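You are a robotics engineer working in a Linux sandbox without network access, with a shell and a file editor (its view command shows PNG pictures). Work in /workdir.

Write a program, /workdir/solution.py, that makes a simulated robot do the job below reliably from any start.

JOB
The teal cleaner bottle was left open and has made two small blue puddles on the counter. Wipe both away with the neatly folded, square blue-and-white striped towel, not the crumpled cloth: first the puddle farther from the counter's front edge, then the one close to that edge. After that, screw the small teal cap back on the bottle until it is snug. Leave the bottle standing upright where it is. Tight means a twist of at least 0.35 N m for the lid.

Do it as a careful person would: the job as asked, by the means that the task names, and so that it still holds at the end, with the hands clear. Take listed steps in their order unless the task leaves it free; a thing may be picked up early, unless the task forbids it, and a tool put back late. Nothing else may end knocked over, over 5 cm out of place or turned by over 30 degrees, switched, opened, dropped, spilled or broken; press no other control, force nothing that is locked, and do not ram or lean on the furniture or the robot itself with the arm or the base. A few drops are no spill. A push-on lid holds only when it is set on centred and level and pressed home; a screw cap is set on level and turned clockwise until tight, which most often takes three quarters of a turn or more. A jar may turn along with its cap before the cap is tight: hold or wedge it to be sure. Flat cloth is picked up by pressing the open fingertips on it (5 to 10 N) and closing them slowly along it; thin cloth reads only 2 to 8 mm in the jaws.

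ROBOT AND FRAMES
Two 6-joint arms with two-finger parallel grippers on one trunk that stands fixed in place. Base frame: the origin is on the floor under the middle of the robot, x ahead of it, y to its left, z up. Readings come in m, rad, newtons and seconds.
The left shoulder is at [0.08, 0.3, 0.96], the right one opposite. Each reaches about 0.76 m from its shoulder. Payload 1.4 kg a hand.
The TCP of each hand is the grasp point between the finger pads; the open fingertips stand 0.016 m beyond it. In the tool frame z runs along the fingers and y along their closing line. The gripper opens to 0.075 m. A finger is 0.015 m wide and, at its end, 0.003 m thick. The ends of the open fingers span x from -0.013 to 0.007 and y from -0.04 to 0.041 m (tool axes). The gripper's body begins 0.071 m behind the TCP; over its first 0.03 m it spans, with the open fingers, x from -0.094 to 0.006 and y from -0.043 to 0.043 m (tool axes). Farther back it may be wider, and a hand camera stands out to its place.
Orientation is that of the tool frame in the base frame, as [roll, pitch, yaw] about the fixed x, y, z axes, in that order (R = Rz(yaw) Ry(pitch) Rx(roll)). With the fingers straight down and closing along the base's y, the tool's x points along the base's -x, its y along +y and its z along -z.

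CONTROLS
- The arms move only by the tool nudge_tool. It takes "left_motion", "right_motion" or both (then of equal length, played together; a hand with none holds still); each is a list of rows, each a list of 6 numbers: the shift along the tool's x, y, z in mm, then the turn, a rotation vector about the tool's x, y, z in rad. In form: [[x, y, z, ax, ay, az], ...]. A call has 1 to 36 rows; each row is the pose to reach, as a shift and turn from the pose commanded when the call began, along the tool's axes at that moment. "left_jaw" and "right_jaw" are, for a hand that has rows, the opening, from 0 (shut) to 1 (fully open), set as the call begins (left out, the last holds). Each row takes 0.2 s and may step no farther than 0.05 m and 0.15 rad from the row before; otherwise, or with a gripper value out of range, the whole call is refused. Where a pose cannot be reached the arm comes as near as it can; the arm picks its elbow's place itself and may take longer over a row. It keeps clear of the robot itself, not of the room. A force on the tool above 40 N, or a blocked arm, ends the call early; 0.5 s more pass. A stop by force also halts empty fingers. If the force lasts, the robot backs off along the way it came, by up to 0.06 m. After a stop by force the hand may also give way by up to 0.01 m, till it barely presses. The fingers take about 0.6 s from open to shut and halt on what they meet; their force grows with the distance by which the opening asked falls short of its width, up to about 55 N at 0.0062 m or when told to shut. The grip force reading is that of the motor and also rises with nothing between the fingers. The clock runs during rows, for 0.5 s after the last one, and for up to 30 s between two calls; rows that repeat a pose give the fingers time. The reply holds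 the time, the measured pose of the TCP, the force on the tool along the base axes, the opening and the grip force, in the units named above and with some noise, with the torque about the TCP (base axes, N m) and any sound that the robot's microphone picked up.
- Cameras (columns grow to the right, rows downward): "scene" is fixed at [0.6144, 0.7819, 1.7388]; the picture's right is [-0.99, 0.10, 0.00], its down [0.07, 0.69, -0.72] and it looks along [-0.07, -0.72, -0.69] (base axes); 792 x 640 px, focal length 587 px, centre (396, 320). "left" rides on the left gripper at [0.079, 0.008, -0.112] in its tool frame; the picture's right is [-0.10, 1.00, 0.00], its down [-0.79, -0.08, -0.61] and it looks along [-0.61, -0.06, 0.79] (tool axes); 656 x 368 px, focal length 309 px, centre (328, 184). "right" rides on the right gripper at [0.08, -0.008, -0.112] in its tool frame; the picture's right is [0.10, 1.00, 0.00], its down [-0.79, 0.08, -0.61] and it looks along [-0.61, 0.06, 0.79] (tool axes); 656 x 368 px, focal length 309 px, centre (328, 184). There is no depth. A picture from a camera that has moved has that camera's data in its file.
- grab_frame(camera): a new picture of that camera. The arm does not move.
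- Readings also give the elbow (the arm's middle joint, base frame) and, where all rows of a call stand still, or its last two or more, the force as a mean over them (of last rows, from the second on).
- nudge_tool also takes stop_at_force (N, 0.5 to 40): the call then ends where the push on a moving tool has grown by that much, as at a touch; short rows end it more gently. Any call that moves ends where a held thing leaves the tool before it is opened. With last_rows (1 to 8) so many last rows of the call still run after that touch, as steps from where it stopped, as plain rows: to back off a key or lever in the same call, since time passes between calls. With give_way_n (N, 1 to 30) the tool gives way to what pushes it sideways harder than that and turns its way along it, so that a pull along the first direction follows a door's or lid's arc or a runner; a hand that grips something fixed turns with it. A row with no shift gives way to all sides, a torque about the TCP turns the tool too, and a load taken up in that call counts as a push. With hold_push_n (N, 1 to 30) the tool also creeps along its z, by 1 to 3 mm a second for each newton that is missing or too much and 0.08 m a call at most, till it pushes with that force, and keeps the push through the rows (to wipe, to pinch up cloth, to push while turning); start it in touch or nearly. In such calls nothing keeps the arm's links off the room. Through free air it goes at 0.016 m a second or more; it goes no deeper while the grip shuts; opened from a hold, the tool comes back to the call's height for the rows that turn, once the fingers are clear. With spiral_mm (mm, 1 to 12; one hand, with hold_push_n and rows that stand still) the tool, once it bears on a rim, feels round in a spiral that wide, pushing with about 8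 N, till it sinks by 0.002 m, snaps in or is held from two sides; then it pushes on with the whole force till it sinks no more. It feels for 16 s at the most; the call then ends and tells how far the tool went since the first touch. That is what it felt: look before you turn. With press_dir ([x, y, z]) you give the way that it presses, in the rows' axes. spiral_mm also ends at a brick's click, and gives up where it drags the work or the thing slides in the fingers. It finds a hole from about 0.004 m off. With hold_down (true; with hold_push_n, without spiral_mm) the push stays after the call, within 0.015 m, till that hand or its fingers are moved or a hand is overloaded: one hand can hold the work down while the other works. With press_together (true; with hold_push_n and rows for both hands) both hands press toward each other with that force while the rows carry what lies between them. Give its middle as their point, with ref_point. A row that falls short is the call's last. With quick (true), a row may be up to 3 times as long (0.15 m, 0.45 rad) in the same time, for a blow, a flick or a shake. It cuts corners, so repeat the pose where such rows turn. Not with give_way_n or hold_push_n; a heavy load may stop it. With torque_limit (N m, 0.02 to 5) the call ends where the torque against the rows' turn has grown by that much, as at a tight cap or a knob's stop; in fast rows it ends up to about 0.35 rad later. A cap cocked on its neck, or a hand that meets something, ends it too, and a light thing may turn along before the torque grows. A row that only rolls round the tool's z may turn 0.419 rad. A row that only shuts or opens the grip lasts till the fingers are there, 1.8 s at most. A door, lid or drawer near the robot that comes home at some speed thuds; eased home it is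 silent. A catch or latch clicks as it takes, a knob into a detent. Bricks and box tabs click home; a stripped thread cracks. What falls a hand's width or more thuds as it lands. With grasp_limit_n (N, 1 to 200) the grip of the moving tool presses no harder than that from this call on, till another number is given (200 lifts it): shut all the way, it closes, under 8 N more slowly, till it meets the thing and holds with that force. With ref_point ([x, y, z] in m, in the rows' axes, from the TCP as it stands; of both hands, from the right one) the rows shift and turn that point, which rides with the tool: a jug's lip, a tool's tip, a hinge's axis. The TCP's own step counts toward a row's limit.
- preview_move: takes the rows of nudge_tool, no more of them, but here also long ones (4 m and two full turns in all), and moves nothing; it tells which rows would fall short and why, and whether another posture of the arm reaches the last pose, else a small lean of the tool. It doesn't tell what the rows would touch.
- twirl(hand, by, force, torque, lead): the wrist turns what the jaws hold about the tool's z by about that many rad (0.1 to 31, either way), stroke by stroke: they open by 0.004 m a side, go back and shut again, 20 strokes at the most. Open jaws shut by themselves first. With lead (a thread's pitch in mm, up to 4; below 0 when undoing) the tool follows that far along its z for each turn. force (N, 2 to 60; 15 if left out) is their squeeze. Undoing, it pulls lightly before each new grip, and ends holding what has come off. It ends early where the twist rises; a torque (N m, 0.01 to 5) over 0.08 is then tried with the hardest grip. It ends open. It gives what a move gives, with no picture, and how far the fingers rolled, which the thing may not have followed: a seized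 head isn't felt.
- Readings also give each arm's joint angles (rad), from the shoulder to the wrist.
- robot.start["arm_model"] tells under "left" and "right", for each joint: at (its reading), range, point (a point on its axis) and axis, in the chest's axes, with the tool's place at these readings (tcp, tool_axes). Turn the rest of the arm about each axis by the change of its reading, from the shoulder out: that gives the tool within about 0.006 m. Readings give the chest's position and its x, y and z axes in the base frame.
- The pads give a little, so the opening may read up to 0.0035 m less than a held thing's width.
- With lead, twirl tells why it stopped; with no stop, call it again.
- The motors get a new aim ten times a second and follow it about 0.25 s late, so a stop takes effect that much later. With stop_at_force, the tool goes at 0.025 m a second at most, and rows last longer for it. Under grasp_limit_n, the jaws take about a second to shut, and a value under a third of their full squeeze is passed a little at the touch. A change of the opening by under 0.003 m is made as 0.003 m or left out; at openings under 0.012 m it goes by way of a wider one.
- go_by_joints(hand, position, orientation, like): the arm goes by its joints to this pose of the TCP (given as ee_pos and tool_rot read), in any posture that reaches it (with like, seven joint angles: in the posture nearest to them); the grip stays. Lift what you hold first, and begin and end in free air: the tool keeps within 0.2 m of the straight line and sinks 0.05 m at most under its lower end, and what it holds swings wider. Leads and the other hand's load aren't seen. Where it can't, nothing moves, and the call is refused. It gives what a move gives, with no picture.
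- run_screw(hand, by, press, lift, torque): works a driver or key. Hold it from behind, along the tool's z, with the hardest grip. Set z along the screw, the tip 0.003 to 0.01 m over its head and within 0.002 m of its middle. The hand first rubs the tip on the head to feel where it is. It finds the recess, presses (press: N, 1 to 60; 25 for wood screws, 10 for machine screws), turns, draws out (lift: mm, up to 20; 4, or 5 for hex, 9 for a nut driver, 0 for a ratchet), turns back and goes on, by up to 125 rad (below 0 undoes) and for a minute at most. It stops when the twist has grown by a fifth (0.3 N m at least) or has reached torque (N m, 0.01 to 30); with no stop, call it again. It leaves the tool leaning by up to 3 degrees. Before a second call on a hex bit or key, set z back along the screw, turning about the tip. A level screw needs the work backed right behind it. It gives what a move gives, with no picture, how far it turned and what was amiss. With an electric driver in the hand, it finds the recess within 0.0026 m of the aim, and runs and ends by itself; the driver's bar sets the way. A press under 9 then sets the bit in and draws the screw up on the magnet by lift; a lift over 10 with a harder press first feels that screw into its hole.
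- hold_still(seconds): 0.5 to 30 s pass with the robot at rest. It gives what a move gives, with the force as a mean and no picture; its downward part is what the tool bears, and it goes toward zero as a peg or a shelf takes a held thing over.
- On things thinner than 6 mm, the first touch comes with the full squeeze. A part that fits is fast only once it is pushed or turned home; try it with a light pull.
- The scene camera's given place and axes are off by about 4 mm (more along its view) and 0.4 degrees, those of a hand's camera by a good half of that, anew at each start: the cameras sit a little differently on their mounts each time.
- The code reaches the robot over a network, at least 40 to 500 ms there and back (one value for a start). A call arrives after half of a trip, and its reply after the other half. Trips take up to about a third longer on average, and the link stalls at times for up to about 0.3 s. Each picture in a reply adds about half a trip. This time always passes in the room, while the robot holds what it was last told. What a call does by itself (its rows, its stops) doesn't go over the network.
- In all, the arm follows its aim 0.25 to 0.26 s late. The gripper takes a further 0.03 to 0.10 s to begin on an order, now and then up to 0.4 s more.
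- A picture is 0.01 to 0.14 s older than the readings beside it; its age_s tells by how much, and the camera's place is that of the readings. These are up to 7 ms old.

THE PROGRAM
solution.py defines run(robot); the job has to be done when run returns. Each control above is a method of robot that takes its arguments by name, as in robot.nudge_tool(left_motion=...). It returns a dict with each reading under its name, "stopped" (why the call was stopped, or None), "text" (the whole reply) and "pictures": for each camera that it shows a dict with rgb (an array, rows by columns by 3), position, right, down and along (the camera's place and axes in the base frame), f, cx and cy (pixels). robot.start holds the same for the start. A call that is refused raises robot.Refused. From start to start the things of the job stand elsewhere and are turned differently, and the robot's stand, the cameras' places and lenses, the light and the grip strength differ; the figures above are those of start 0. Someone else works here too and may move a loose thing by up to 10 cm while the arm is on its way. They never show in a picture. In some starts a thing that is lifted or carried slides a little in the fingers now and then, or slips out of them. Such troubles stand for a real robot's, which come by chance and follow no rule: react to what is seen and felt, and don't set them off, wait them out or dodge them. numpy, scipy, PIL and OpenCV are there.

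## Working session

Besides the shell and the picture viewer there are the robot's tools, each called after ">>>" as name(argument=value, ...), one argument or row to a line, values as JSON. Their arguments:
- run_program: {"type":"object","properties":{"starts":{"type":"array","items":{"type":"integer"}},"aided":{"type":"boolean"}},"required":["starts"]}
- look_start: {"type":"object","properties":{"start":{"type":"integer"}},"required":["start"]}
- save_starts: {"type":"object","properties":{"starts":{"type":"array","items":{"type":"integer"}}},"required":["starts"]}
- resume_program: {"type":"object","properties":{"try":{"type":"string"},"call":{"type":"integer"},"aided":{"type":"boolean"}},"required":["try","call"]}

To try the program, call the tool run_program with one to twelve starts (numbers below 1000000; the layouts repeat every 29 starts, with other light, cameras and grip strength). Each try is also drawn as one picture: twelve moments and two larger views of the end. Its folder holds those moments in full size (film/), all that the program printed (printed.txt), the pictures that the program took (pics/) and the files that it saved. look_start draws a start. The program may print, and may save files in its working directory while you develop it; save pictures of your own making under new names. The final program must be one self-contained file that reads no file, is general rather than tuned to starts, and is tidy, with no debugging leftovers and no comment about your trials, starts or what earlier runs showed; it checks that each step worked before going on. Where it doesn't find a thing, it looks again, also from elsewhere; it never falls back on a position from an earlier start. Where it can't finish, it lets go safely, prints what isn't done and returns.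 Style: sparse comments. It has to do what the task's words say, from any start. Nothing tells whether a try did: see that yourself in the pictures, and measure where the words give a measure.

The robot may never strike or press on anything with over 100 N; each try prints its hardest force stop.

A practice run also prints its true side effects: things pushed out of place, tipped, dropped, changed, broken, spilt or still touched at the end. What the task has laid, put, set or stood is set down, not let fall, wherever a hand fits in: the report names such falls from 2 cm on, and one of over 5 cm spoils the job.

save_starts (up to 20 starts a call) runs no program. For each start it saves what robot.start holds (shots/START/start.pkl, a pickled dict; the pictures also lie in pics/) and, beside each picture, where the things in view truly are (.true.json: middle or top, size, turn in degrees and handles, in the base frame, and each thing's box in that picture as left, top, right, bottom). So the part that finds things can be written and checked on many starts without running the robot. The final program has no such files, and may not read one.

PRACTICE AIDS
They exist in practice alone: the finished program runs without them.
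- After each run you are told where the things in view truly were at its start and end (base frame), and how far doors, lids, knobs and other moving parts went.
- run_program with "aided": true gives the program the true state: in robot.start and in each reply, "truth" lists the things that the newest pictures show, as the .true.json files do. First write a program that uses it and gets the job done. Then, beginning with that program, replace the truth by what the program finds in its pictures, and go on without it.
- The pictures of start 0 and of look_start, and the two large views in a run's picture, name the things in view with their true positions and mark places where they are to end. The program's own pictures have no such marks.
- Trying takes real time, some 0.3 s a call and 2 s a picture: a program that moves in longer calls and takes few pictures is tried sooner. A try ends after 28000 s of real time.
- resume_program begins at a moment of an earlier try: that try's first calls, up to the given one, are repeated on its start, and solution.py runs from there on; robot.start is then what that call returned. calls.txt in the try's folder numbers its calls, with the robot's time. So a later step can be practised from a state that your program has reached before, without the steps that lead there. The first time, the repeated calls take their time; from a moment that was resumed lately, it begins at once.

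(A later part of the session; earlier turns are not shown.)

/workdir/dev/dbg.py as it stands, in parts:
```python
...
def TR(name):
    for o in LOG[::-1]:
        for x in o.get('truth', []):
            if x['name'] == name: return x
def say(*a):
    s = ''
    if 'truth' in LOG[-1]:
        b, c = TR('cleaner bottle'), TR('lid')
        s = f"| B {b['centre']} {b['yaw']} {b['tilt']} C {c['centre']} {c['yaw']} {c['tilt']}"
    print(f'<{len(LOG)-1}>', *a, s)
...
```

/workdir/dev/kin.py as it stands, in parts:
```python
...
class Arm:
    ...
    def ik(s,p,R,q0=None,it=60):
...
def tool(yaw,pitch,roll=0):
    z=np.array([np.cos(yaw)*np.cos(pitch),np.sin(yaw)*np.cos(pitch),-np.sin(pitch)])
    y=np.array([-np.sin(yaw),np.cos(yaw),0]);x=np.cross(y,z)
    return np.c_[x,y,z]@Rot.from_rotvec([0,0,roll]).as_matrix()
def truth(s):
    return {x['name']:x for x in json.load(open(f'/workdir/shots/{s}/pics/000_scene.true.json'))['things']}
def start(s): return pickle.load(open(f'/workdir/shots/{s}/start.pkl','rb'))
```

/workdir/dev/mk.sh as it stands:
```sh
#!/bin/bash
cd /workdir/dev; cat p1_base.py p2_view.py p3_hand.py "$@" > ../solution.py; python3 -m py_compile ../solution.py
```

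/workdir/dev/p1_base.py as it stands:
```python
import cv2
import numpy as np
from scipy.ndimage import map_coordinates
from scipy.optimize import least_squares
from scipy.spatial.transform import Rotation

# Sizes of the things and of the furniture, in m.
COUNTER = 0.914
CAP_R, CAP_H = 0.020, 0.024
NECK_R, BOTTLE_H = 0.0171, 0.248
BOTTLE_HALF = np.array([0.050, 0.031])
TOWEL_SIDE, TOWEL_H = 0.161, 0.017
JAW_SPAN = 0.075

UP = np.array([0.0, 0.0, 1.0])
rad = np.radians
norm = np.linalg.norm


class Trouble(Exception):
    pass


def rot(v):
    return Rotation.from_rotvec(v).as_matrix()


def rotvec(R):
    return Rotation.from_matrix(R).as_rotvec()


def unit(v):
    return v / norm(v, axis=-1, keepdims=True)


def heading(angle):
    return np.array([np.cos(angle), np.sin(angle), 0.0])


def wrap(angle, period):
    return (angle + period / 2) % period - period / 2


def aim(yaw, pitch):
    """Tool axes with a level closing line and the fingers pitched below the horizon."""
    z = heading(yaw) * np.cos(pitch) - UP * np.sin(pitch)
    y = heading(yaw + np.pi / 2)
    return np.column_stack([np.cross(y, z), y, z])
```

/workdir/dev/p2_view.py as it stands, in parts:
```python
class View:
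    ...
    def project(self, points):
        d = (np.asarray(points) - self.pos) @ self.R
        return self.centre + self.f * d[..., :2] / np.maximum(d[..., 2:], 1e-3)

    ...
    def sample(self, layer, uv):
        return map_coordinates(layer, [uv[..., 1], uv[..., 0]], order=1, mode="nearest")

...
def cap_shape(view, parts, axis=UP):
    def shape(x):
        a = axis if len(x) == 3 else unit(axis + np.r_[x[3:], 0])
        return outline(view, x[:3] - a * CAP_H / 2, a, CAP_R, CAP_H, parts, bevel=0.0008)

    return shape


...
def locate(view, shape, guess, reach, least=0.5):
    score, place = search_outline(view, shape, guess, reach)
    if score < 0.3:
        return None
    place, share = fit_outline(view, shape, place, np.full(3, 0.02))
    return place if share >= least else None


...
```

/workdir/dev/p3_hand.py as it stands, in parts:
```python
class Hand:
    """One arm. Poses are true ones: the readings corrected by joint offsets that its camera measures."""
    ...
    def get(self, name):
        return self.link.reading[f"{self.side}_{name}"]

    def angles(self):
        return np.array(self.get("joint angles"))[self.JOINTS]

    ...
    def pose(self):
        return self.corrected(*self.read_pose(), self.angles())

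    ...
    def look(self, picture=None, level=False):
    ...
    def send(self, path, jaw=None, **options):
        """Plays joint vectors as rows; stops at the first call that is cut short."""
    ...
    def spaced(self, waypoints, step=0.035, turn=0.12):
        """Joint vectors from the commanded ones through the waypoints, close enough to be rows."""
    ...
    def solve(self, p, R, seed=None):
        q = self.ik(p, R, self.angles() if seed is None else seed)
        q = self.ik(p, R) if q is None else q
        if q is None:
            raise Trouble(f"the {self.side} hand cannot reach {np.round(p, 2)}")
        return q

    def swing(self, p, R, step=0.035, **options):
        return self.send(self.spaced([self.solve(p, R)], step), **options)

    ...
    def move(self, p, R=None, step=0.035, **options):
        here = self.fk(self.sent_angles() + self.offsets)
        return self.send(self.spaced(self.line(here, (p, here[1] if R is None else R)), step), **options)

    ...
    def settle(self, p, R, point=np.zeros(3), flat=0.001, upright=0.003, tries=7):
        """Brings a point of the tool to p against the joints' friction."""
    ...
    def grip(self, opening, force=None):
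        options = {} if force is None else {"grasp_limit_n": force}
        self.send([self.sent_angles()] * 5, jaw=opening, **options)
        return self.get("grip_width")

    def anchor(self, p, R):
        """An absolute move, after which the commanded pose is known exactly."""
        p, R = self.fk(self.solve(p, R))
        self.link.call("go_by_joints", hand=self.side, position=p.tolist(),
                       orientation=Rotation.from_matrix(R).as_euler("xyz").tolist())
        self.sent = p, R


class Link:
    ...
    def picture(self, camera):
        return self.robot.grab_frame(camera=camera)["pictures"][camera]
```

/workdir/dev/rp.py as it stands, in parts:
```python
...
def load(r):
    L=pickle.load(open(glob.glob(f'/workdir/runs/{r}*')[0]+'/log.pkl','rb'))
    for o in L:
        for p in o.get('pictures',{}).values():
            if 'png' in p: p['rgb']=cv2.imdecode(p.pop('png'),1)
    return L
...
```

View /workdir/runs/009_start5/film.png

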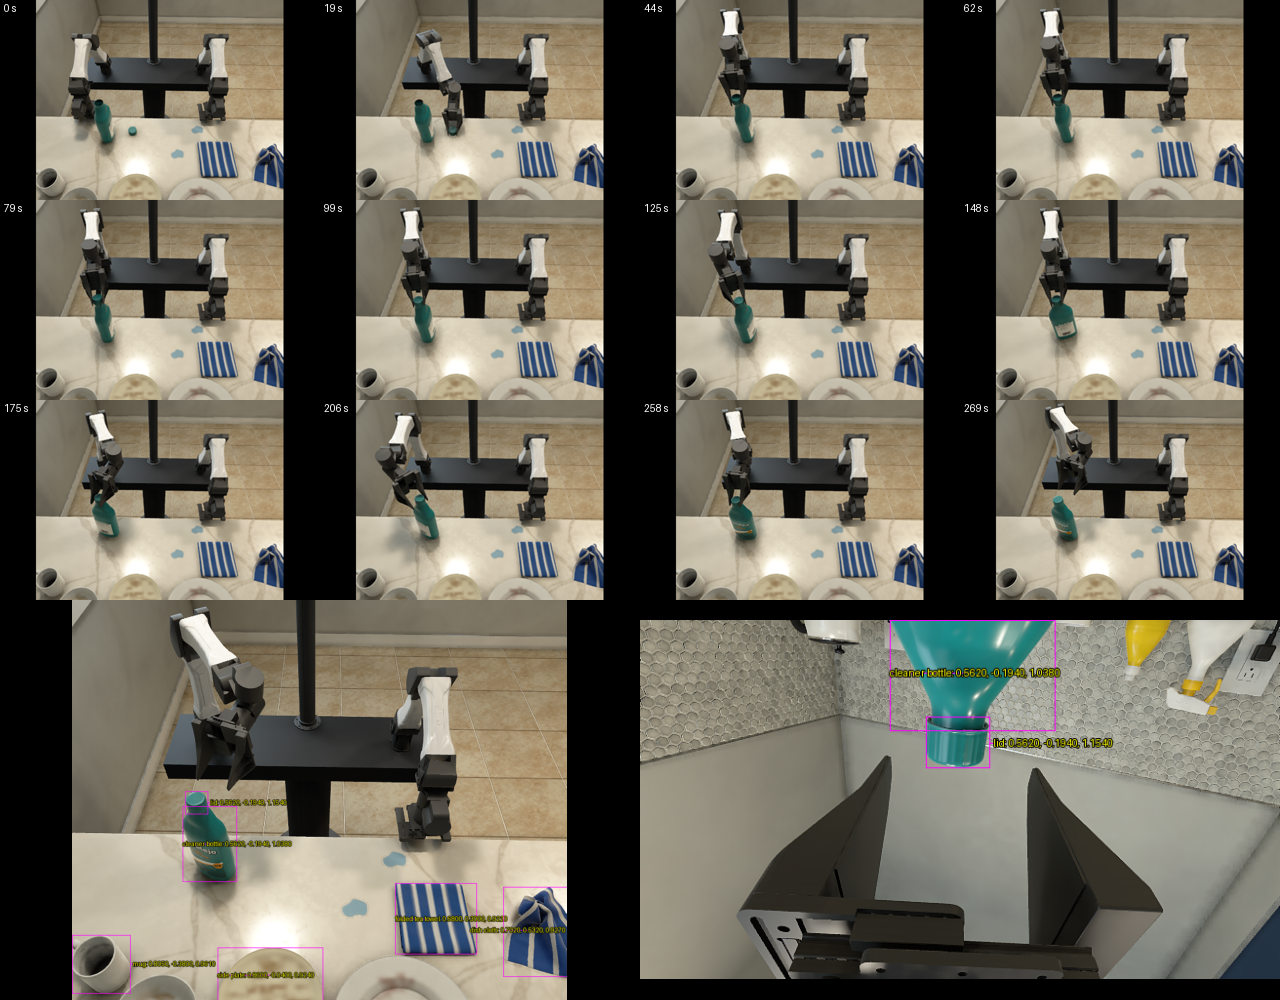

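```bash
cd /workdir/dev; cat > r2.py <<'E'
from kin import *
np.set_printoptions(precision=3,suppress=True,linewidth=220)
S=start(0);m=S['arm_model']['left']
for k in m: print(k, np.array(m[k]))
A=Arm(m)
for s in range(29):
    T=truth(s);b=T['cleaner bottle'];c=np.array(b['centre']);d=c[:2]-[0.08,0.3];d2=c[:2]-[0.08,-0.3]
    tw=T['folded tea towel']['centre'][:2]
    print(s,c[:2],b['yaw'],'towel',tw,'Ldist %.3f dir %.0f  rel %.0f | Rdist %.3f dir %.0f'%(np.linalg.norm(d),np.degrees(np.arctan2(d[1],d[0])),(b['yaw']-np.degrees(np.arctan2(d[1],d[0]))+90)%180-90,np.linalg.norm(d2),np.degrees(np.arctan2(d2[1],d2[0]))), 'rel towel',c[:2]-tw)
for z in(0.95,1.0,1.05,1.1,1.14):
  for pit in(0,10,20,30):
    r=0.5;q=np.array([0,0.4,1.5,0,1.57,0])
    while 1:
        q2,e=A.ik(np.array([0.08+r,0.3,z]),tool(0,np.radians(pit)),q)
        if e>5e-4:break
        q=q2;r+=0.005
    print(z,pit,round(r,3),q)
E
python3 r2.py
```

```text
at [ 0.005  0.466  0.     1.626  1.05   1.579 -0.005]
range [[-2.583  3.019]
 [-1.536  2.059]
 [ 0.     0.   ]
 [ 0.035  3.054]
 [-1.536  1.536]
 [ 0.035  3.107]
 [-2.059  2.059]]
point [[ 0.06   0.3   -0.041]
 [ 0.08   0.3    0.   ]
 [ 0.08   0.3    0.   ]
 [ 0.199  0.299  0.236]
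 [ 0.441  0.298  0.166]
 [ 0.48   0.298  0.092]
 [ 0.441  0.298  0.057]]
axis [[ 0.     0.    -1.   ]
 [ 0.005  1.     0.   ]
 [ 0.     0.     0.   ]
 [ 0.005  1.     0.   ]
 [ 0.005  1.     0.   ]
 [ 1.    -0.005 -0.001]
 [ 0.001 -0.008  1.   ]]
slides [False False False False False False False]
tcp [ 0.397  0.3   -0.074]
tool_axes [[-1.     0.01   0.001]
 [ 0.01   1.     0.008]
 [-0.001  0.008 -1.   ]]
0 [ 0.537 -0.099] 0.0 towel [0.68, 0.35] Ldist 0.607 dir -41  rel 41 | Rdist 0.499 dir 24 rel towel [-0.143 -0.449]
1 [ 0.644 -0.222] 52.0 towel [0.68, 0.35] Ldist 0.768 dir -43  rel -85 | Rdist 0.569 dir 8 rel towel [-0.036 -0.572]
2 [ 0.543 -0.16 ] -169.0 towel [0.68, 0.3] Ldist 0.653 dir -45  rel 56 | Rdist 0.484 dir 17 rel towel [-0.137 -0.46 ]
3 [ 0.532 -0.206] -30.0 towel [0.53, 0.25] Ldist 0.678 dir -48  rel 18 | Rdist 0.462 dir 12 rel towel [ 0.002 -0.456]
4 [ 0.617 -0.27 ] 69.0 towel [0.53, 0.25] Ldist 0.783 dir -47  rel -64 | Rdist 0.538 dir 3 rel towel [ 0.087 -0.52 ]
5 [ 0.564 -0.193] 2.0 towel [0.68, 0.3] Ldist 0.691 dir -46  rel 48 | Rdist 0.496 dir 12 rel towel [-0.116 -0.493]
6 [ 0.694 -0.213] 54.0 towel [0.68, 0.3] Ldist 0.800 dir -40  rel -86 | Rdist 0.620 dir 8 rel towel [ 0.014 -0.513]
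7 [ 0.557 -0.335] -9.0 towel [0.68, 0.3] Ldist 0.794 dir -53  rel 44 | Rdist 0.478 dir -4 rel towel [-0.123 -0.635]
8 [ 0.558 -0.273] -18.0 towel [0.53, 0.25] Ldist 0.746 dir -50  rel 32 | Rdist 0.479 dir 3 rel towel [ 0.028 -0.523]
9 [ 0.673 -0.148] 121.0 towel [0.68, 0.35] Ldist 0.743 dir -37  rel -22 | Rdist 0.612 dir 14 rel towel [-0.007 -0.498]
10 [ 0.631 -0.084] -66.0 towel [0.68, 0.35] Ldist 0.672 dir -35  rel -31 | Rdist 0.592 dir 21 rel towel [-0.049 -0.434]
11 [ 0.551 -0.368] -114.0 towel [0.68, 0.25] Ldist 0.817 dir -55  rel -59 | Rdist 0.476 dir -8 rel towel [-0.129 -0.618]
12 [ 0.627 -0.282] 148.0 towel [0.68, 0.3] Ldist 0.799 dir -47  rel 15 | Rdist 0.547 dir 2 rel towel [-0.053 -0.582]
13 [ 0.66  -0.236] -20.0 towel [0.73, 0.35] Ldist 0.790 dir -43  rel 23 | Rdist 0.584 dir 6 rel towel [-0.07  -0.586]
14 [ 0.533 -0.304] -158.0 towel [0.68, 0.3] Ldist 0.755 dir -53  rel 75 | Rdist 0.453 dir -1 rel towel [-0.147 -0.604]
15 [ 0.541 -0.172] -138.0 towel [0.68, 0.3] Ldist 0.660 dir -46  rel 88 | Rdist 0.478 dir 16 rel towel [-0.139 -0.472]
16 [ 0.527 -0.268] 54.0 towel [0.53, 0.25] Ldist 0.723 dir -52  rel -74 | Rdist 0.448 dir 4 rel towel [-0.003 -0.518]
17 [ 0.679 -0.218] -143.0 towel [0.68, 0.25] Ldist 0.792 dir -41  rel 78 | Rdist 0.605 dir 8 rel towel [-0.001 -0.468]
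18 [ 0.606 -0.223] -103.0 towel [0.68, 0.3] Ldist 0.742 dir -45  rel -58 | Rdist 0.532 dir 8 rel towel [-0.074 -0.523]
19 [ 0.55  -0.199] -82.0 towel [0.68, 0.3] Ldist 0.685 dir -47  rel -35 | Rdist 0.481 dir 12 rel towel [-0.13  -0.499]
20 [ 0.587 -0.272] 175.0 towel [0.68, 0.2] Ldist 0.764 dir -48  rel 43 | Rdist 0.508 dir 3 rel towel [-0.093 -0.472]
21 [ 0.624 -0.337] 128.0 towel [0.68, 0.3] Ldist 0.838 dir -50  rel -2 | Rdist 0.545 dir -4 rel towel [-0.056 -0.637]
22 [ 0.638 -0.28 ] -82.0 towel [0.68, 0.25] Ldist 0.805 dir -46  rel -36 | Rdist 0.558 dir 2 rel towel [-0.042 -0.53 ]
23 [ 0.588 -0.193] 100.0 towel [0.68, 0.3] Ldist 0.708 dir -44  rel -36 | Rdist 0.519 dir 12 rel towel [-0.092 -0.493]
24 [ 0.615 -0.218] -173.0 towel [0.68, 0.3] Ldist 0.745 dir -44  rel 51 | Rdist 0.541 dir 9 rel towel [-0.065 -0.518]
25 [ 0.532 -0.243] -114.0 towel [0.68, 0.3] Ldist 0.707 dir -50  rel -64 | Rdist 0.456 dir 7 rel towel [-0.148 -0.543]
26 [ 0.646 -0.204] -61.0 towel [0.68, 0.3] Ldist 0.758 dir -42  rel -19 | Rdist 0.574 dir 10 rel towel [-0.034 -0.504]
27 [ 0.648 -0.251] 69.0 towel [0.68, 0.3] Ldist 0.791 dir -44  rel -67 | Rdist 0.570 dir 5 rel towel [-0.032 -0.551]
28 [ 0.644 -0.054] -94.0 towel [0.68, 0.35] Ldist 0.666 dir -32  rel -62 | Rdist 0.615 dir 24 rel towel [-0.036 -0.404]
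0.95 0 0.76 [ 0.     1.461  0.331 -0.221  1.571 -0.   ]
0.95 10 0.745 [ 0.     1.425  0.241  0.079  1.571 -0.   ]
0.95 20 0.72 [ 0.     1.35   0.241  0.328  1.571 -0.   ]
0.95 30 0.685 [ 0.     1.228  0.347  0.52   1.571 -0.   ]
1.0 0 0.755 [ 0.     1.408  0.241 -0.078  1.571 -0.   ]
1.0 10 0.735 [ 0.     1.315  0.263  0.167  1.571 -0.   ]
1.0 20 0.705 [ 0.     1.205  0.33   0.385  1.571 -0.   ]
1.0 30 0.665 [ 0.     1.075  0.445  0.575  1.571 -0.   ]
1.05 0 0.74 [ 0.     1.188  0.483 -0.1    1.571 -0.   ]
1.05 10 0.72 [ 0.     1.225  0.241  0.279  1.571 -0.   ]
1.05 20 0.685 [ 0.     1.089  0.353  0.478  1.571 -0.   ]
1.05 30 0.64 [ 0.     0.954  0.469  0.671  1.571 -0.   ]
1.1 0 0.725 [ 0.     1.107  0.44   0.023  1.571 -0.   ]
1.1 10 0.695 [ 0.     1.006  0.468  0.272  1.571 -0.   ]
1.1 20 0.66 [ 0.     1.036  0.241  0.643  1.571 -0.   ]
1.1 30 0.61 [ 0.     0.864  0.421  0.81   1.571 -0.   ]
1.14 0 0.71 [ 0.     1.078  0.33   0.162  1.571 -0.   ]
1.14 10 0.675 [ 0.     0.948  0.408  0.389  1.571 -0.   ]
1.14 20 0.63 [ 0.     0.836  0.45   0.634  1.571 -0.   ]
1.14 30 0.58 [ 0.     0.796  0.361  0.937  1.571 -0.   ]
```

```bash
cd /workdir/dev; sed -n 95,104p ../runs/009_start5/calls.txt
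cat > e6.py <<'E'
def run(robot):
    link=Link(robot);h=Hand(link,'right');l=Hand(link,'left');mm=lambda v:np.round(np.array(v)*1e3,1)
    h.offsets=rad([-0.41,0.12,0.12,4.73,0,3.0])
    n=np.array([0.550,-0.196,1.1615]);P=rad(10);psi=0.21
    t=np.array([-0.003,0,-0.003])
    h.anchor(*h.pose())
    def yaw(): R=h.pose()[1];return np.arctan2(R[1,2],R[0,2])
    def stroke(a0,a1,push,c,t,**k):
        qs=[];q=h.angles()
        for a in np.linspace(a0,a1,int(abs(a1-a0)/0.09)+2):
            R=aim(a,P);q=h.solve(c-R@t,R,q);qs.append(h.load(q,push))
        return h.send(h.spaced(qs),**k)
    stroke(yaw(),psi+0.7,0,n,t)
    l.look(level=True);say('loff',np.degrees(l.offsets))
    l.anchor(np.array([0.30,0.3,0.9]),aim(0,rad(90)));l.move(np.array([0.28,0.3,1.02]))
    B=np.r_[TR('cleaner bottle')['centre'][:2],1.0];a=rad(TR('cleaner bottle')['yaw']);u=heading(a)
    l.swing(B-0.24*u+[0,0,0.08],aim(a,rad(30)));l.look(level=True);say('loff',np.degrees(l.offsets))
    R=aim(a,rad(15))
    l.move(B-0.18*u+[0,0,0.05],aim(a,rad(5)));v=l.look(level=True);say('loff',np.degrees(l.offsets))
    c=locate(v,cap_shape(v,{"top":0.9,"side":(0.1,0.85)}),np.r_[B[:2],1.156],0.03,0.2);say('cap from left',c)
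    l.move(B-0.10*u+[0,0,0.01],R);l.settle(B-0.10*u+[0,0,0.01],R);v=l.look(level=True);say('loff',np.degrees(l.offsets))
    row=[]
    for z in(0.98,1.0,1.02):
        s=np.linspace(-0.08,0.08,321);w=heading(a+np.pi/2);uv=v.project(np.r_[B[:2],z]+s[:,None]*w);m=s[v.sample(v.teal,uv)>0.5]
        if len(m): row.append((m.min()+m.max())/2);say('lateral',z,m.min(),m.max())
    B=B+w*np.median(row)
    l.move(B-0.07*u);l.settle(B-0.07*u,R);l.look();say('pre')
    l.move(B-0.0*u,step=0.012);l.look();say('in',mm(l.pose()[0]-B))
    say('lgrip',l.grip(0,20));l.look();link.picture('scene');say('gripped',mm(l.pose()[0]-B))
    top=False
    for k in range(6):
        R=aim(psi+0.7,P)
        v=h.look();c=locate(v,cap_shape(v,{"top":0.9,"side":(0.1,0.85)}),n,0.01,0.2);n=n if c is None else c
        h.settle(n,R,t,upright=0.002);say('back',c,mm(h.pose()[0]+h.pose()[1]@t-n))
        h.grip(0,45);say('shut',h.get('grip_width'))
        a=psi+0.7;s=None
        for j in range(7):
            s=stroke(a,a-0.15,2,n,t);a-=0.15;h.look();p,R=h.pose()
            say('stroke',k,j,np.degrees([a,yaw()-a]),mm(p+R@t-n),h.get('ft_force'),h.get('ft_torque'),l.get('ft_torque'),h.get('grip_width'),l.get('grip_width'))
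            if s or yaw()-a>rad(9): top=True;break
        if top: break
        stroke(a,a,0,n,t);h.grip(0.062);say('open');stroke(a,psi+0.7,0,n,t)
    link.picture('scene');stroke(yaw(),yaw(),0,n,t);h.grip(0.07);p,R=h.pose();h.move(p-0.08*heading(yaw()));h.look();l.grip(0.075);l.move(B-0.1*u);l.look();link.picture('scene');say('end')
E
./mk.sh e6.py dbg.py
```

```text
95 129.9 s grab_frame
96 131.8 s nudge_tool
97 132.1 s grab_frame
98 133.4 s nudge_tool
99 135.3 s nudge_tool
100 135.6 s grab_frame
101 139.5 s nudge_tool
102 141.1 s nudge_tool
103 141.3 s grab_frame
104 143.4 s nudge_tool
```

>>> resume_program(
  try="009_start5",
  call=99,
  aided=true,
)

```text
start 5: the program ran to its end; ended at 333 s after 164 calls; force stops 0; side effects: floor cleaner was pushed out of place; folded tea towel was laid on the spill, not wiped over it; picture: runs/010_start5/film.png
truly, at the start (base frame, m): folded tea towel middle [0.68, 0.3, 0.922], turned -90.0 degrees; cleaner bottle middle [0.564, -0.193, 1.038], turned 2.0 degrees; lid middle [0.55, -0.08, 0.926], turned -90.0 degrees; utensil drawer middle [0.688, 0.228, 0.727], slid to 0.0 (shut 0.0, open 0.42); towel drawer middle [0.687, -0.44, 0.725], slid to 0.0 (shut 0.0, open 0.42); dish cloth middle [0.702, 0.532, 0.927], its own corners [[0.622, 0.569, 0.915], [0.635, 0.51, 0.916], [0.769, 0.43, 0.915], [0.778, 0.639, 0.915]], 53% lying open; mug middle [0.805, -0.38, 0.961], turned -120.0 degrees
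truly, at the end (base frame, m): folded tea towel middle [0.68, 0.3, 0.922], turned -90.0 degrees; cleaner bottle middle [0.555, -0.212, 1.038], turned -58.0 degrees; lid middle [0.555, -0.212, 1.153], turned -74.0 degrees; mug middle [0.805, -0.38, 0.961], turned -120.0 degrees; side plate middle [0.86, -0.04, 0.924], turned -90.0 degrees; cereal bowl middle [0.91, -0.235, 0.948], turned -90.0 degrees; towel drawer middle [0.687, -0.44, 0.725], slid to 0.0 (shut 0.0, open 0.42)
truly, parts that move: utensil drawer slides from 0 (shut) to 420 (open) mm: 0 at the start, 0 to 0 on the way, 0 at the end; towel drawer slides from 0 (shut) to 420 (open) mm: 0 at the start, 0 to 0 on the way, 0 at the end
069] [ 3.6  2.1 -3.1] [6.2, -4.4, 3.9] [0.13, 0.11, 1.14] [-0.3, -0.19, -0.93] 0.0365 0.0601 | B [0.556, -0.209, 1.039] -60.0 1 C [0.555, -0.209, 1.154] -77.0 1
<127> stroke 4 4 [9.1673 1.6616] [ 6.2  0.  -3.1] [6.0, -4.3, 2.8] [0.09, 0.07, 1.05] [-0.27, -0.21, -0.87] 0.0363 0.0601 | B [0.556, -0.21, 1.039] -60.0 1 C [0.554, -0.21, 1.154] -77.0 1
<129> stroke 4 5 [0.573  1.3446] [ 4.8 -4.3 -3.4] [1.7, -4.6, -0.6] [0.14, 0.05, 0.99] [-0.48, -0.55, -0.92] 0.0359 0.0601 | B [0.554, -0.212, 1.039] -61.0 1 C [0.551, -0.212, 1.154] -77.0 1
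<131> stroke 4 6 [-8.0214  1.0865] [ 4.8 -7.8 -3.8] [1.2, -9.2, -0.1] [0.46, 0.21, 1.43] [-1.13, -0.94, -1.11] 0.0359 0.0601 | B [0.552, -0.214, 1.039] -62.0 1 C [0.549, -0.214, 1.154] -79.0 2
<133> open | B [0.557, -0.21, 1.038] -58.0 0 C [0.558, -0.21, 1.154] -74.0 0
<137> back [ 0.5425 -0.205   1.1588] [-0.2 -0.6  0.6] | B [0.557, -0.21, 1.038] -57.0 0 C [0.558, -0.21, 1.154] -74.0 0
<138> shut 0.0378 | B [0.557, -0.21, 1.038] -57.0 0 C [0.558, -0.21, 1.154] -73.0 0
<140> stroke 5 0 [43.5448  3.2624] [-2.4  1.3  1. ] [9.0, -5.6, 6.4] [-0.23, 0.39, 1.37] [-0.09, -0.02, -1.04] 0.0378 0.0601 | B [0.555, -0.211, 1.038] -60.0 0 C [0.554, -0.211, 1.154] -77.0 0
<142> stroke 5 1 [34.9504  2.817 ] [-0.4  2.6  1.2] [7.8, -5.1, 6.5] [-0.13, 0.29, 1.13] [-0.11, -0.14, -0.89] 0.0374 0.0601 | B [0.555, -0.211, 1.038] -60.0 0 C [0.554, -0.21, 1.154] -77.0 1
<144> stroke 5 2 [26.3561  2.5602] [2.1 2.5 1.3] [7.2, -3.8, 4.3] [-0.04, 0.17, 1.1] [-0.09, -0.1, -0.93] 0.037 0.0601 | B [0.555, -0.211, 1.038] -60.0 1 C [0.554, -0.211, 1.154] -77.0 1
<146> stroke 5 3 [17.7617  2.8125] [3.6 2.2 1.7] [8.6, -4.3, 5.5] [0.07, 0.09, 1.38] [-0.34, -0.18, -1.08] 0.0365 0.0601 | B [0.554, -0.212, 1.038] -61.0 1 C [0.552, -0.211, 1.154] -77.0 1
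<148> stroke 5 4 [9.1673 1.9718] [ 6.5 -0.1  1.5] [6.3, -3.3, 3.9] [0.06, 0.21, 1.13] [-0.43, -0.4, -0.95] 0.0363 0.0601 | B [0.553, -0.212, 1.038] -61.0 1 C [0.551, -0.212, 1.154] -78.0 1
<150> stroke 5 5 [0.573  1.2035] [ 5.5 -5.4  1.7] [5.0, -5.6, 1.4] [0.15, 0.01, 1.35] [-0.78, -0.8, -1.07] 0.0357 0.0601 | B [0.55, -0.215, 1.039] -62.0 1 C [0.548, -0.215, 1.154] -79.0 1
<152> stroke 5 6 [-8.0214  1.3082] [ 5.9 -8.8  0.9] [1.3, -9.8, 0.8] [0.24, 0.11, 1.51] [-0.99, -0.9, -1.26] 0.0357 0.0603 | B [0.549, -0.216, 1.039] -63.0 2 C [0.546, -0.216, 1.154] -80.0 2
<154> open | B [0.556, -0.212, 1.038] -58.0 1 C [0.556, -0.211, 1.154] -74.0 1
<164> end | B [0.555, -0.212, 1.038] -58.0 0 C [0.555, -0.212, 1.153] -74.0 0
```

```bash
cd /workdir/dev; cat ../runs/010_start5/printed.txt
```

```text
<3> loff [-0.0285  0.0214  0.0214  0.8357 -0.2508  1.6114] | B [0.564, -0.199, 1.038] -47.0 0 C [0.564, -0.199, 1.156] 119.0 0
<7> loff [-0.1072  0.0288  0.0288  1.1254 -0.2527  1.3459] | B [0.564, -0.199, 1.038] -47.0 0 C [0.564, -0.199, 1.156] 119.0 0
<9> loff [-0.1078  0.0341  0.0341  1.3336 -0.3791  1.2087] | B [0.564, -0.199, 1.038] -47.0 0 C [0.564, -0.199, 1.156] 119.0 0
<9> cap from left [ 0.5657 -0.2064  1.1608] | B [0.564, -0.199, 1.038] -47.0 0 C [0.564, -0.199, 1.156] 119.0 0
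<12> loff [-0.1505  0.0379  0.0379  1.4788 -0.3585  1.1212] | B [0.564, -0.199, 1.038] -47.0 0 C [0.564, -0.199, 1.156] 119.0 0
<12> lateral 0.98 -0.026500000000000003 0.022000000000000006 | B [0.564, -0.199, 1.038] -47.0 0 C [0.564, -0.199, 1.156] 119.0 0
<12> lateral 1.0 -0.0365 0.022000000000000006 | B [0.564, -0.199, 1.038] -47.0 0 C [0.564, -0.199, 1.156] 119.0 0
<12> lateral 1.02 -0.037 0.021500000000000005 | B [0.564, -0.199, 1.038] -47.0 0 C [0.564, -0.199, 1.156] 119.0 0
<15> pre | B [0.564, -0.199, 1.038] -47.0 0 C [0.564, -0.199, 1.156] 119.0 0
<17> in [0.2 2.4 7.3] | B [0.565, -0.2, 1.038] -47.0 1 C [0.566, -0.201, 1.156] 119.0 1
<18> lgrip 0.0594 | B [0.566, -0.2, 1.038] -49.0 1 C [0.567, -0.201, 1.156] 116.0 1
<20> gripped [1.5 2.3 9.5] | B [0.566, -0.2, 1.038] -49.0 1 C [0.567, -0.201, 1.156] 116.0 1
<23> back [ 0.5517 -0.196   1.1611] [-0.1  0.1 -0.8] | B [0.566, -0.2, 1.038] -49.0 1 C [0.567, -0.201, 1.156] 116.0 1
<24> shut 0.0378 | B [0.566, -0.2, 1.038] -49.0 1 C [0.567, -0.201, 1.156] 116.0 1
<26> stroke 0 0 [43.5448  1.159 ] [ 0.7  1.2 -0.9] [7.1, -1.2, 6.1] [0.02, 0.07, 0.11] [-0.02, 0.06, 0.0] 0.0378 0.0594 | B [0.566, -0.2, 1.038] -49.0 1 C [0.567, -0.201, 1.156] 109.0 1
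<28> stroke 0 1 [34.9504  0.7634] [ 1.   0.8 -0.8] [7.8, -0.7, 5.7] [-0.05, 0.25, 0.16] [-0.06, -0.23, -0.09] 0.0378 0.0594 | B [0.566, -0.2, 1.038] -49.0 1 C [0.567, -0.201, 1.156] 99.0 1
<30> stroke 0 2 [26.3561  0.5845] [ 1.9  0.5 -1. ] [3.4, -0.5, 4.0] [-0.05, 0.14, 0.08] [-0.05, -0.06, -0.02] 0.0378 0.0594 | B [0.566, -0.2, 1.038] -49.0 1 C [0.567, -0.201, 1.156] 91.0 1
<32> stroke 0 3 [17.7617  0.2754] [ 2.4 -0.9 -1.1] [2.3, -0.7, 3.8] [-0.06, 0.13, 0.11] [-0.05, -0.01, -0.02] 0.0378 0.0594 | B [0.566, -0.2, 1.038] -49.0 1 C [0.567, -0.201, 1.156] 82.0 1
<34> stroke 0 4 [ 9.1673 -0.0462] [ 2.4 -1.3 -0.9] [7.1, 0.1, 5.3] [0.11, 0.43, 0.14] [-0.25, -0.41, 0.02] 0.0378 0.0594 | B [0.566, -0.2, 1.038] -49.0 1 C [0.567, -0.201, 1.155] 73.0 1
<36> stroke 0 5 [ 0.573  -0.1164] [ 0.6 -3.3 -1.6] [-0.8, -2.6, -0.2] [0.12, -0.13, 0.09] [-0.14, -0.21, 0.01] 0.0378 0.0594 | B [0.565, -0.201, 1.038] -49.0 1 C [0.565, -0.203, 1.155] 64.0 1
<38> stroke 0 6 [-8.0214 -0.1681] [ 0.9 -4.1 -1.9] [-4.2, -3.2, -1.1] [0.11, -0.2, 0.1] [-0.21, -0.28, -0.05] 0.0378 0.0594 | B [0.565, -0.201, 1.038] -49.0 1 C [0.565, -0.203, 1.155] 56.0 1
<40> open | B [0.565, -0.201, 1.038] -49.0 1 C [0.565, -0.203, 1.155] 56.0 1
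<45> back [ 0.5503 -0.1981  1.1606] [-0.2  0.2  1.1] | B [0.565, -0.201, 1.038] -49.0 1 C [0.565, -0.203, 1.155] 56.0 1
<46> shut 0.0378 | B [0.565, -0.201, 1.038] -49.0 1 C [0.566, -0.203, 1.155] 56.0 1
<48> stroke 1 0 [43.5448  0.7618] [ 0.9  0.9 -1.3] [5.7, -1.0, 4.4] [-0.06, 0.19, 0.12] [0.02, -0.08, -0.07] 0.0378 0.0594 | B [0.565, -0.201, 1.038] -49.0 1 C [0.566, -0.203, 1.155] 48.0 1
<50> stroke 1 1 [34.9504  0.5985] [ 1.4  1.4 -1. ] [6.4, -1.0, 5.7] [0.01, 0.13, 0.08] [-0.04, -0.14, -0.02] 0.0376 0.0594 | B [0.566, -0.201, 1.038] -49.0 1 C [0.566, -0.202, 1.155] 39.0 1
<52> stroke 1 2 [26.3561  0.7142] [ 1.9  0.9 -0.9] [7.9, -1.1, 6.1] [0.05, 0.35, 0.13] [-0.17, -0.34, 0.07] 0.0376 0.0594 | B [0.566, -0.201, 1.038] -49.0 1 C [0.566, -0.202, 1.155] 30.0 1
<54> stroke 1 3 [17.7617  0.5726] [ 2.9  1.2 -1.2] [5.6, -1.3, 6.1] [-0.01, 0.1, 0.06] [-0.12, -0.08, -0.03] 0.0376 0.0594 | B [0.566, -0.201, 1.038] -49.0 1 C [0.566, -0.202, 1.155] 22.0 1
<56> stroke 1 4 [9.1673 0.199 ] [ 2.9  0.2 -1.3] [3.6, -0.3, 2.0] [0.05, 0.13, 0.12] [-0.15, -0.11, 0.0] 0.0376 0.0594 | B [0.566, -0.201, 1.038] -49.0 1 C [0.566, -0.202, 1.155] 13.0 1
<58> stroke 1 5 [0.573  0.0045] [ 1.5 -1.7 -1.8] [-2.2, -1.1, -0.5] [0.24, -0.07, 0.11] [-0.27, -0.3, 0.04] 0.0376 0.0594 | B [0.565, -0.202, 1.038] -49.0 1 C [0.565, -0.203, 1.155] 4.0 1
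<60> stroke 1 6 [-8.0214  0.1481] [ 1.7 -2.6 -2.1] [-3.1, -3.8, 0.6] [0.19, -0.15, 0.11] [-0.23, -0.31, 0.06] 0.0376 0.0594 | B [0.565, -0.202, 1.038] -49.0 1 C [0.565, -0.204, 1.155] -5.0 1
<62> open | B [0.565, -0.202, 1.038] -49.0 1 C [0.565, -0.204, 1.155] -5.0 1
<66> back [ 0.5497 -0.1986  1.1598] [ 0.  -0.7  0.6] | B [0.565, -0.202, 1.038] -49.0 1 C [0.565, -0.203, 1.155] -5.0 1
<67> shut 0.0376 | B [0.565, -0.202, 1.038] -49.0 1 C [0.565, -0.203, 1.155] -5.0 1
<69> stroke 2 0 [43.5448  0.6428] [0.3 1.2 0.8] [5.8, -0.9, 6.0] [-0.04, 0.26, 0.14] [-0.09, 0.02, -0.06] 0.0376 0.0594 | B [0.565, -0.202, 1.038] -49.0 1 C [0.565, -0.204, 1.154] -13.0 1
<71> stroke 2 1 [34.9504  0.8874] [1.8 1.  0.9] [4.0, -0.8, 5.2] [0.02, 0.09, 0.09] [-0.08, -0.01, -0.11] 0.0376 0.0594 | B [0.565, -0.202, 1.038] -49.0 1 C [0.565, -0.203, 1.154] -21.0 1
<73> stroke 2 2 [26.3561  0.6036] [1.9 0.7 0.7] [3.2, 0.9, 3.4] [-0.04, 0.11, 0.06] [-0.04, -0.12, 0.01] 0.0376 0.0594 | B [0.565, -0.202, 1.038] -49.0 1 C [0.565, -0.203, 1.154] -30.0 1
<75> stroke 2 3 [17.7617  0.5191] [2.2 0.1 1. ] [4.8, 0.4, 5.7] [0.02, 0.37, 0.18] [-0.24, -0.19, -0.05] 0.0376 0.0594 | B [0.565, -0.202, 1.038] -49.0 1 C [0.565, -0.203, 1.154] -38.0 1
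<77> stroke 2 4 [9.1673 0.7205] [ 2.7 -0.3  0.6] [2.4, -0.6, 3.5] [0.11, 0.29, 0.39] [-0.38, -0.24, -0.18] 0.0376 0.0594 | B [0.565, -0.202, 1.038] -50.0 1 C [0.565, -0.203, 1.154] -46.0 0
<79> stroke 2 5 [0.573  0.6861] [ 0.9 -2.  -0. ] [-3.1, -5.5, -0.5] [0.15, -0.36, 0.56] [-0.41, -0.13, -0.41] 0.0376 0.0594 | B [0.564, -0.203, 1.038] -51.0 1 C [0.564, -0.204, 1.154] -55.0 0
<81> stroke 2 6 [-8.0214  1.1617] [ 1.  -2.6 -0.4] [-2.1, -5.5, 0.0] [0.16, -0.12, 0.69] [-0.51, -0.22, -0.5] 0.0376 0.0594 | B [0.564, -0.203, 1.038] -51.0 0 C [0.563, -0.204, 1.154] -63.0 0
<83> open | B [0.563, -0.204, 1.038] -51.0 0 C [0.563, -0.204, 1.154] -62.0 0
<92> back [ 0.5483 -0.1998  1.1587] [ 0.3 -0.2  0.2] | B [0.563, -0.204, 1.038] -51.0 0 C [0.563, -0.204, 1.154] -62.0 0
<93> shut 0.0378 | B [0.563, -0.204, 1.038] -51.0 0 C [0.563, -0.205, 1.154] -62.0 0
<95> stroke 3 0 [43.5448  2.1952] [-1.4  1.  -0.2] [6.6, -2.4, 6.2] [0.0, 0.28, 0.72] [-0.29, -0.14, -0.44] 0.0378 0.0594 | B [0.562, -0.205, 1.038] -52.0 1 C [0.561, -0.206, 1.154] -68.0 1
<97> stroke 3 1 [34.9504  2.2944] [ 0.   1.8 -0.4] [1.6, -3.2, 1.9] [0.0, 0.08, 0.87] [-0.04, 0.01, -0.72] 0.0372 0.0594 | B [0.562, -0.205, 1.038] -55.0 1 C [0.561, -0.205, 1.154] -71.0 1
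<99> stroke 3 2 [26.3561  2.6268] [ 0.4  2.2 -0.1] [7.8, -4.2, 5.4] [-0.02, 0.35, 1.22] [-0.21, -0.14, -0.92] 0.037 0.0596 | B [0.56, -0.206, 1.038] -58.0 1 C [0.559, -0.205, 1.154] -74.0 1
<101> stroke 3 3 [17.7617  2.5095] [2.3 1.6 0.1] [4.1, -3.9, 1.8] [0.07, 0.17, 1.08] [-0.17, -0.12, -0.92] 0.0367 0.0598 | B [0.56, -0.206, 1.038] -59.0 1 C [0.558, -0.206, 1.154] -75.0 1
<103> stroke 3 4 [9.1673 1.7895] [ 4.8 -0.   0.3] [9.0, -2.4, 6.9] [0.05, 0.36, 1.03] [-0.41, -0.42, -0.81] 0.0365 0.0598 | B [0.559, -0.207, 1.038] -59.0 1 C [0.558, -0.206, 1.154] -75.0 1
<105> stroke 3 5 [0.573  1.5287] [ 3.5 -4.4 -0.1] [0.7, -6.9, -0.2] [0.15, -0.01, 1.41] [-0.71, -0.58, -1.13] 0.0359 0.0601 | B [0.557, -0.209, 1.039] -61.0 1 C [0.554, -0.209, 1.154] -77.0 1
<107> stroke 3 6 [-8.0214  1.3779] [ 4.5 -7.7 -0.1] [2.1, -7.2, 1.3] [0.32, 0.24, 1.37] [-1.02, -0.85, -1.07] 0.0361 0.0601 | B [0.555, -0.211, 1.039] -61.0 1 C [0.552, -0.21, 1.154] -78.0 2
<109> open | B [0.56, -0.207, 1.038] -57.0 0 C [0.56, -0.207, 1.153] -73.0 0
<116> back [ 0.5445 -0.2031  1.1582] [ 0.8 -0.4 -1.6] | B [0.56, -0.207, 1.038] -57.0 0 C [0.56, -0.207, 1.153] -73.0 0
<117> shut 0.0376 | B [0.56, -0.207, 1.038] -57.0 0 C [0.56, -0.207, 1.154] -73.0 0
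<119> stroke 4 0 [43.5448  3.5857] [-2.4  1.4 -4. ] [3.6, -3.4, 3.1] [0.05, 0.11, 1.13] [-0.1, -0.06, -0.93] 0.0376 0.0601 | B [0.558, -0.208, 1.038] -59.0 0 C [0.557, -0.208, 1.154] -76.0 1
<121> stroke 4 1 [34.9504  2.7025] [-0.1  2.9 -3.6] [8.3, -3.9, 4.2] [0.03, -0.02, 1.0] [0.03, -0.06, -0.83] 0.0374 0.0601 | B [0.558, -0.208, 1.038] -60.0 1 C [0.557, -0.208, 1.154] -76.0 1
<123> stroke 4 2 [26.3561  3.0338] [ 2.2  2.5 -3.8] [4.1, -3.9, 0.5] [-0.06, -0.03, 1.17] [-0.13, -0.05, -0.92] 0.0367 0.0601 | B [0.557, -0.209, 1.038] -60.0 1 C [0.556, -0.208, 1.154] -76.0 1
<125> stroke 4 3 [17.7617  2.5069] [ 3.6  2.1 -3.1] [6.2, -4.4, 3.9] [0.13, 0.11, 1.14] [-0.3, -0.19, -0.93] 0.0365 0.0601 | B [0.556, -0.209, 1.039] -60.0 1 C [0.555, -0.209, 1.154] -77.0 1
<127> stroke 4 4 [9.1673 1.6616] [ 6.2  0.  -3.1] [6.0, -4.3, 2.8] [0.09, 0.07, 1.05] [-0.27, -0.21, -0.87] 0.0363 0.0601 | B [0.556, -0.21, 1.039] -60.0 1 C [0.554, -0.21, 1.154] -77.0 1
<129> stroke 4 5 [0.573  1.3446] [ 4.8 -4.3 -3.4] [1.7, -4.6, -0.6] [0.14, 0.05, 0.99] [-0.48, -0.55, -0.92] 0.0359 0.0601 | B [0.554, -0.212, 1.039] -61.0 1 C [0.551, -0.212, 1.154] -77.0 1
<131> stroke 4 6 [-8.0214  1.0865] [ 4.8 -7.8 -3.8] [1.2, -9.2, -0.1] [0.46, 0.21, 1.43] [-1.13, -0.94, -1.11] 0.0359 0.0601 | B [0.552, -0.214, 1.039] -62.0 1 C [0.549, -0.214, 1.154] -79.0 2
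<133> open | B [0.557, -0.21, 1.038] -58.0 0 C [0.558, -0.21, 1.154] -74.0 0
<137> back [ 0.5425 -0.205   1.1588] [-0.2 -0.6  0.6] | B [0.557, -0.21, 1.038] -57.0 0 C [0.558, -0.21, 1.154] -74.0 0
<138> shut 0.0378 | B [0.557, -0.21, 1.038] -57.0 0 C [0.558, -0.21, 1.154] -73.0 0
<140> stroke 5 0 [43.5448  3.2624] [-2.4  1.3  1. ] [9.0, -5.6, 6.4] [-0.23, 0.39, 1.37] [-0.09, -0.02, -1.04] 0.0378 0.0601 | B [0.555, -0.211, 1.038] -60.0 0 C [0.554, -0.211, 1.154] -77.0 0
<142> stroke 5 1 [34.9504  2.817 ] [-0.4  2.6  1.2] [7.8, -5.1, 6.5] [-0.13, 0.29, 1.13] [-0.11, -0.14, -0.89] 0.0374 0.0601 | B [0.555, -0.211, 1.038] -60.0 0 C [0.554, -0.21, 1.154] -77.0 1
<144> stroke 5 2 [26.3561  2.5602] [2.1 2.5 1.3] [7.2, -3.8, 4.3] [-0.04, 0.17, 1.1] [-0.09, -0.1, -0.93] 0.037 0.0601 | B [0.555, -0.211, 1.038] -60.0 1 C [0.554, -0.211, 1.154] -77.0 1
<146> stroke 5 3 [17.7617  2.8125] [3.6 2.2 1.7] [8.6, -4.3, 5.5] [0.07, 0.09, 1.38] [-0.34, -0.18, -1.08] 0.0365 0.0601 | B [0.554, -0.212, 1.038] -61.0 1 C [0.552, -0.211, 1.154] -77.0 1
<148> stroke 5 4 [9.1673 1.9718] [ 6.5 -0.1  1.5] [6.3, -3.3, 3.9] [0.06, 0.21, 1.13] [-0.43, -0.4, -0.95] 0.0363 0.0601 | B [0.553, -0.212, 1.038] -61.0 1 C [0.551, -0.212, 1.154] -78.0 1
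<150> stroke 5 5 [0.573  1.2035] [ 5.5 -5.4  1.7] [5.0, -5.6, 1.4] [0.15, 0.01, 1.35] [-0.78, -0.8, -1.07] 0.0357 0.0601 | B [0.55, -0.215, 1.039] -62.0 1 C [0.548, -0.215, 1.154] -79.0 1
<152> stroke 5 6 [-8.0214  1.3082] [ 5.9 -8.8  0.9] [1.3, -9.8, 0.8] [0.24, 0.11, 1.51] [-0.99, -0.9, -1.26] 0.0357 0.0603 | B [0.549, -0.216, 1.039] -63.0 2 C [0.546, -0.216, 1.154] -80.0 2
<154> open | B [0.556, -0.212, 1.038] -58.0 1 C [0.556, -0.211, 1.154] -74.0 1
<164> end | B [0.555, -0.212, 1.038] -58.0 0 C [0.555, -0.212, 1.153] -74.0 0
```

View /workdir/runs/010_start5/film.png

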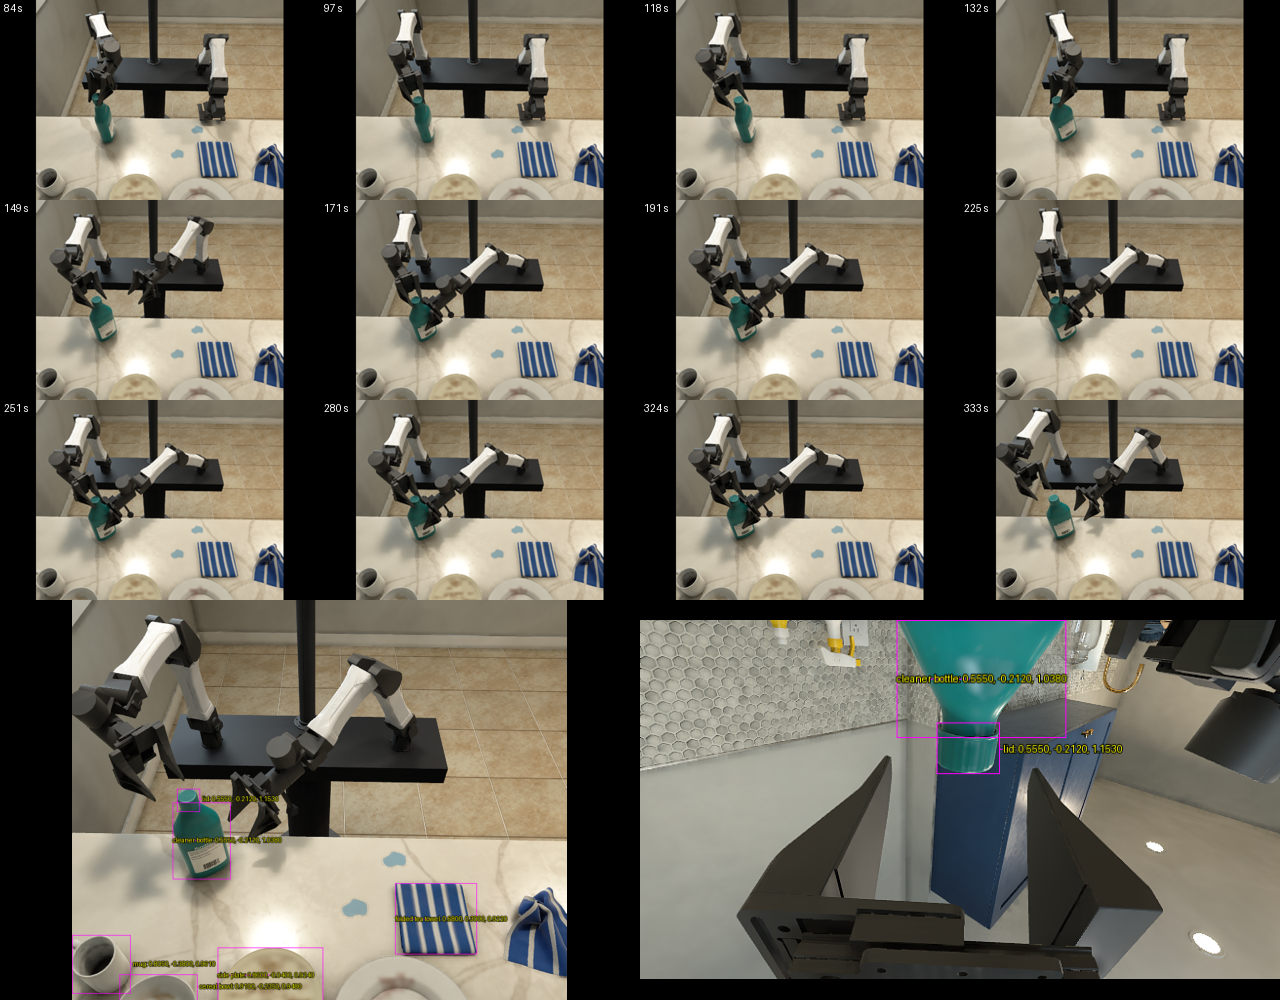

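```bash
cd /workdir/dev; sed -n 74,80p ../runs/009_start5/calls.txt
cat > e7.py <<'E'
def run(robot):
    link=Link(robot);h=Hand(link,'right');mm=lambda v:np.round(np.array(v)*1e3,1)
    h.offsets=rad([-0.41,0.12,0.12,4.73,0,3.0])
    P=rad(10)
    h.anchor(*h.pose())
    def yaw(): R=h.pose()[1];return np.arctan2(R[1,2],R[0,2])
    def pitch(): R=h.pose()[1];return -np.degrees(np.arcsin(R[2,2]))
    p0=h.pose()[0];a0=yaw();q0=h.solve(p0,aim(a0,P))
    W=0
    for k in range(16):
        W=0.7*(k+1);h.send(h.spaced([h.load(q0,-W)]*3));h.look();d=h.pose()[0]-p0;say('lift',W,mm(d),pitch(),h.get('ft_force'),h.get('ft_torque'),h.get('grip_width'))
        if d[2]>0.008:break
    def carry(pa,aa,pb,ab):
        qs=[];q=h.angles()
        for s in np.linspace(0,1,16):
            s=0.5-0.5*np.cos(np.pi*s);q=h.solve(pa+(pb-pa)*s,aim(aa+(ab-aa)*s,P),q);qs.append(h.load(q,-W))
        for i in range(0,16,4):
            h.send(h.spaced(qs[i:i+4]));h.look();say('carry',mm(h.pose()[0]-p0),np.degrees(yaw()),pitch(),h.get('ft_force'))
        return q
    W-=0.7;up=np.array([0,0,0.008])
    p1=p0+[0,0.12,0];q=carry(p0+up,a0,p1+up,a0+1.1);q=h.solve(p1,aim(a0+1.1,P))
    for w in np.linspace(W,-1,5):
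        h.send(h.spaced([h.load(q,-w)]*3));h.look();say('down',w,mm(h.pose()[0]-p1),pitch(),h.get('ft_force'))
    link.picture('scene')
    for w in np.linspace(0,W,4):
        h.send(h.spaced([h.load(q,-w)]*3))
    carry(p1+up,a0+1.1,p0+up,a0+0.1);q=h.solve(p0,aim(a0+0.1,P))
    for w in np.linspace(W,-1,5):
        h.send(h.spaced([h.load(q,-w)]*3));h.look();say('down',w,mm(h.pose()[0]-p0),pitch(),h.get('ft_force'))
    h.send(h.spaced([q]*2));h.grip(0.07);h.look();say('open');p,R=h.pose();h.move(p-0.08*heading(yaw()));h.look();link.picture('scene');say('end')
E
./mk.sh e7.py dbg.py
```

```text
74 101.5 s nudge_tool
75 101.7 s grab_frame
76 103.6 s nudge_tool
77 103.8 s grab_frame
78 105.1 s nudge_tool
79 107.1 s nudge_tool
80 107.3 s grab_frame
```

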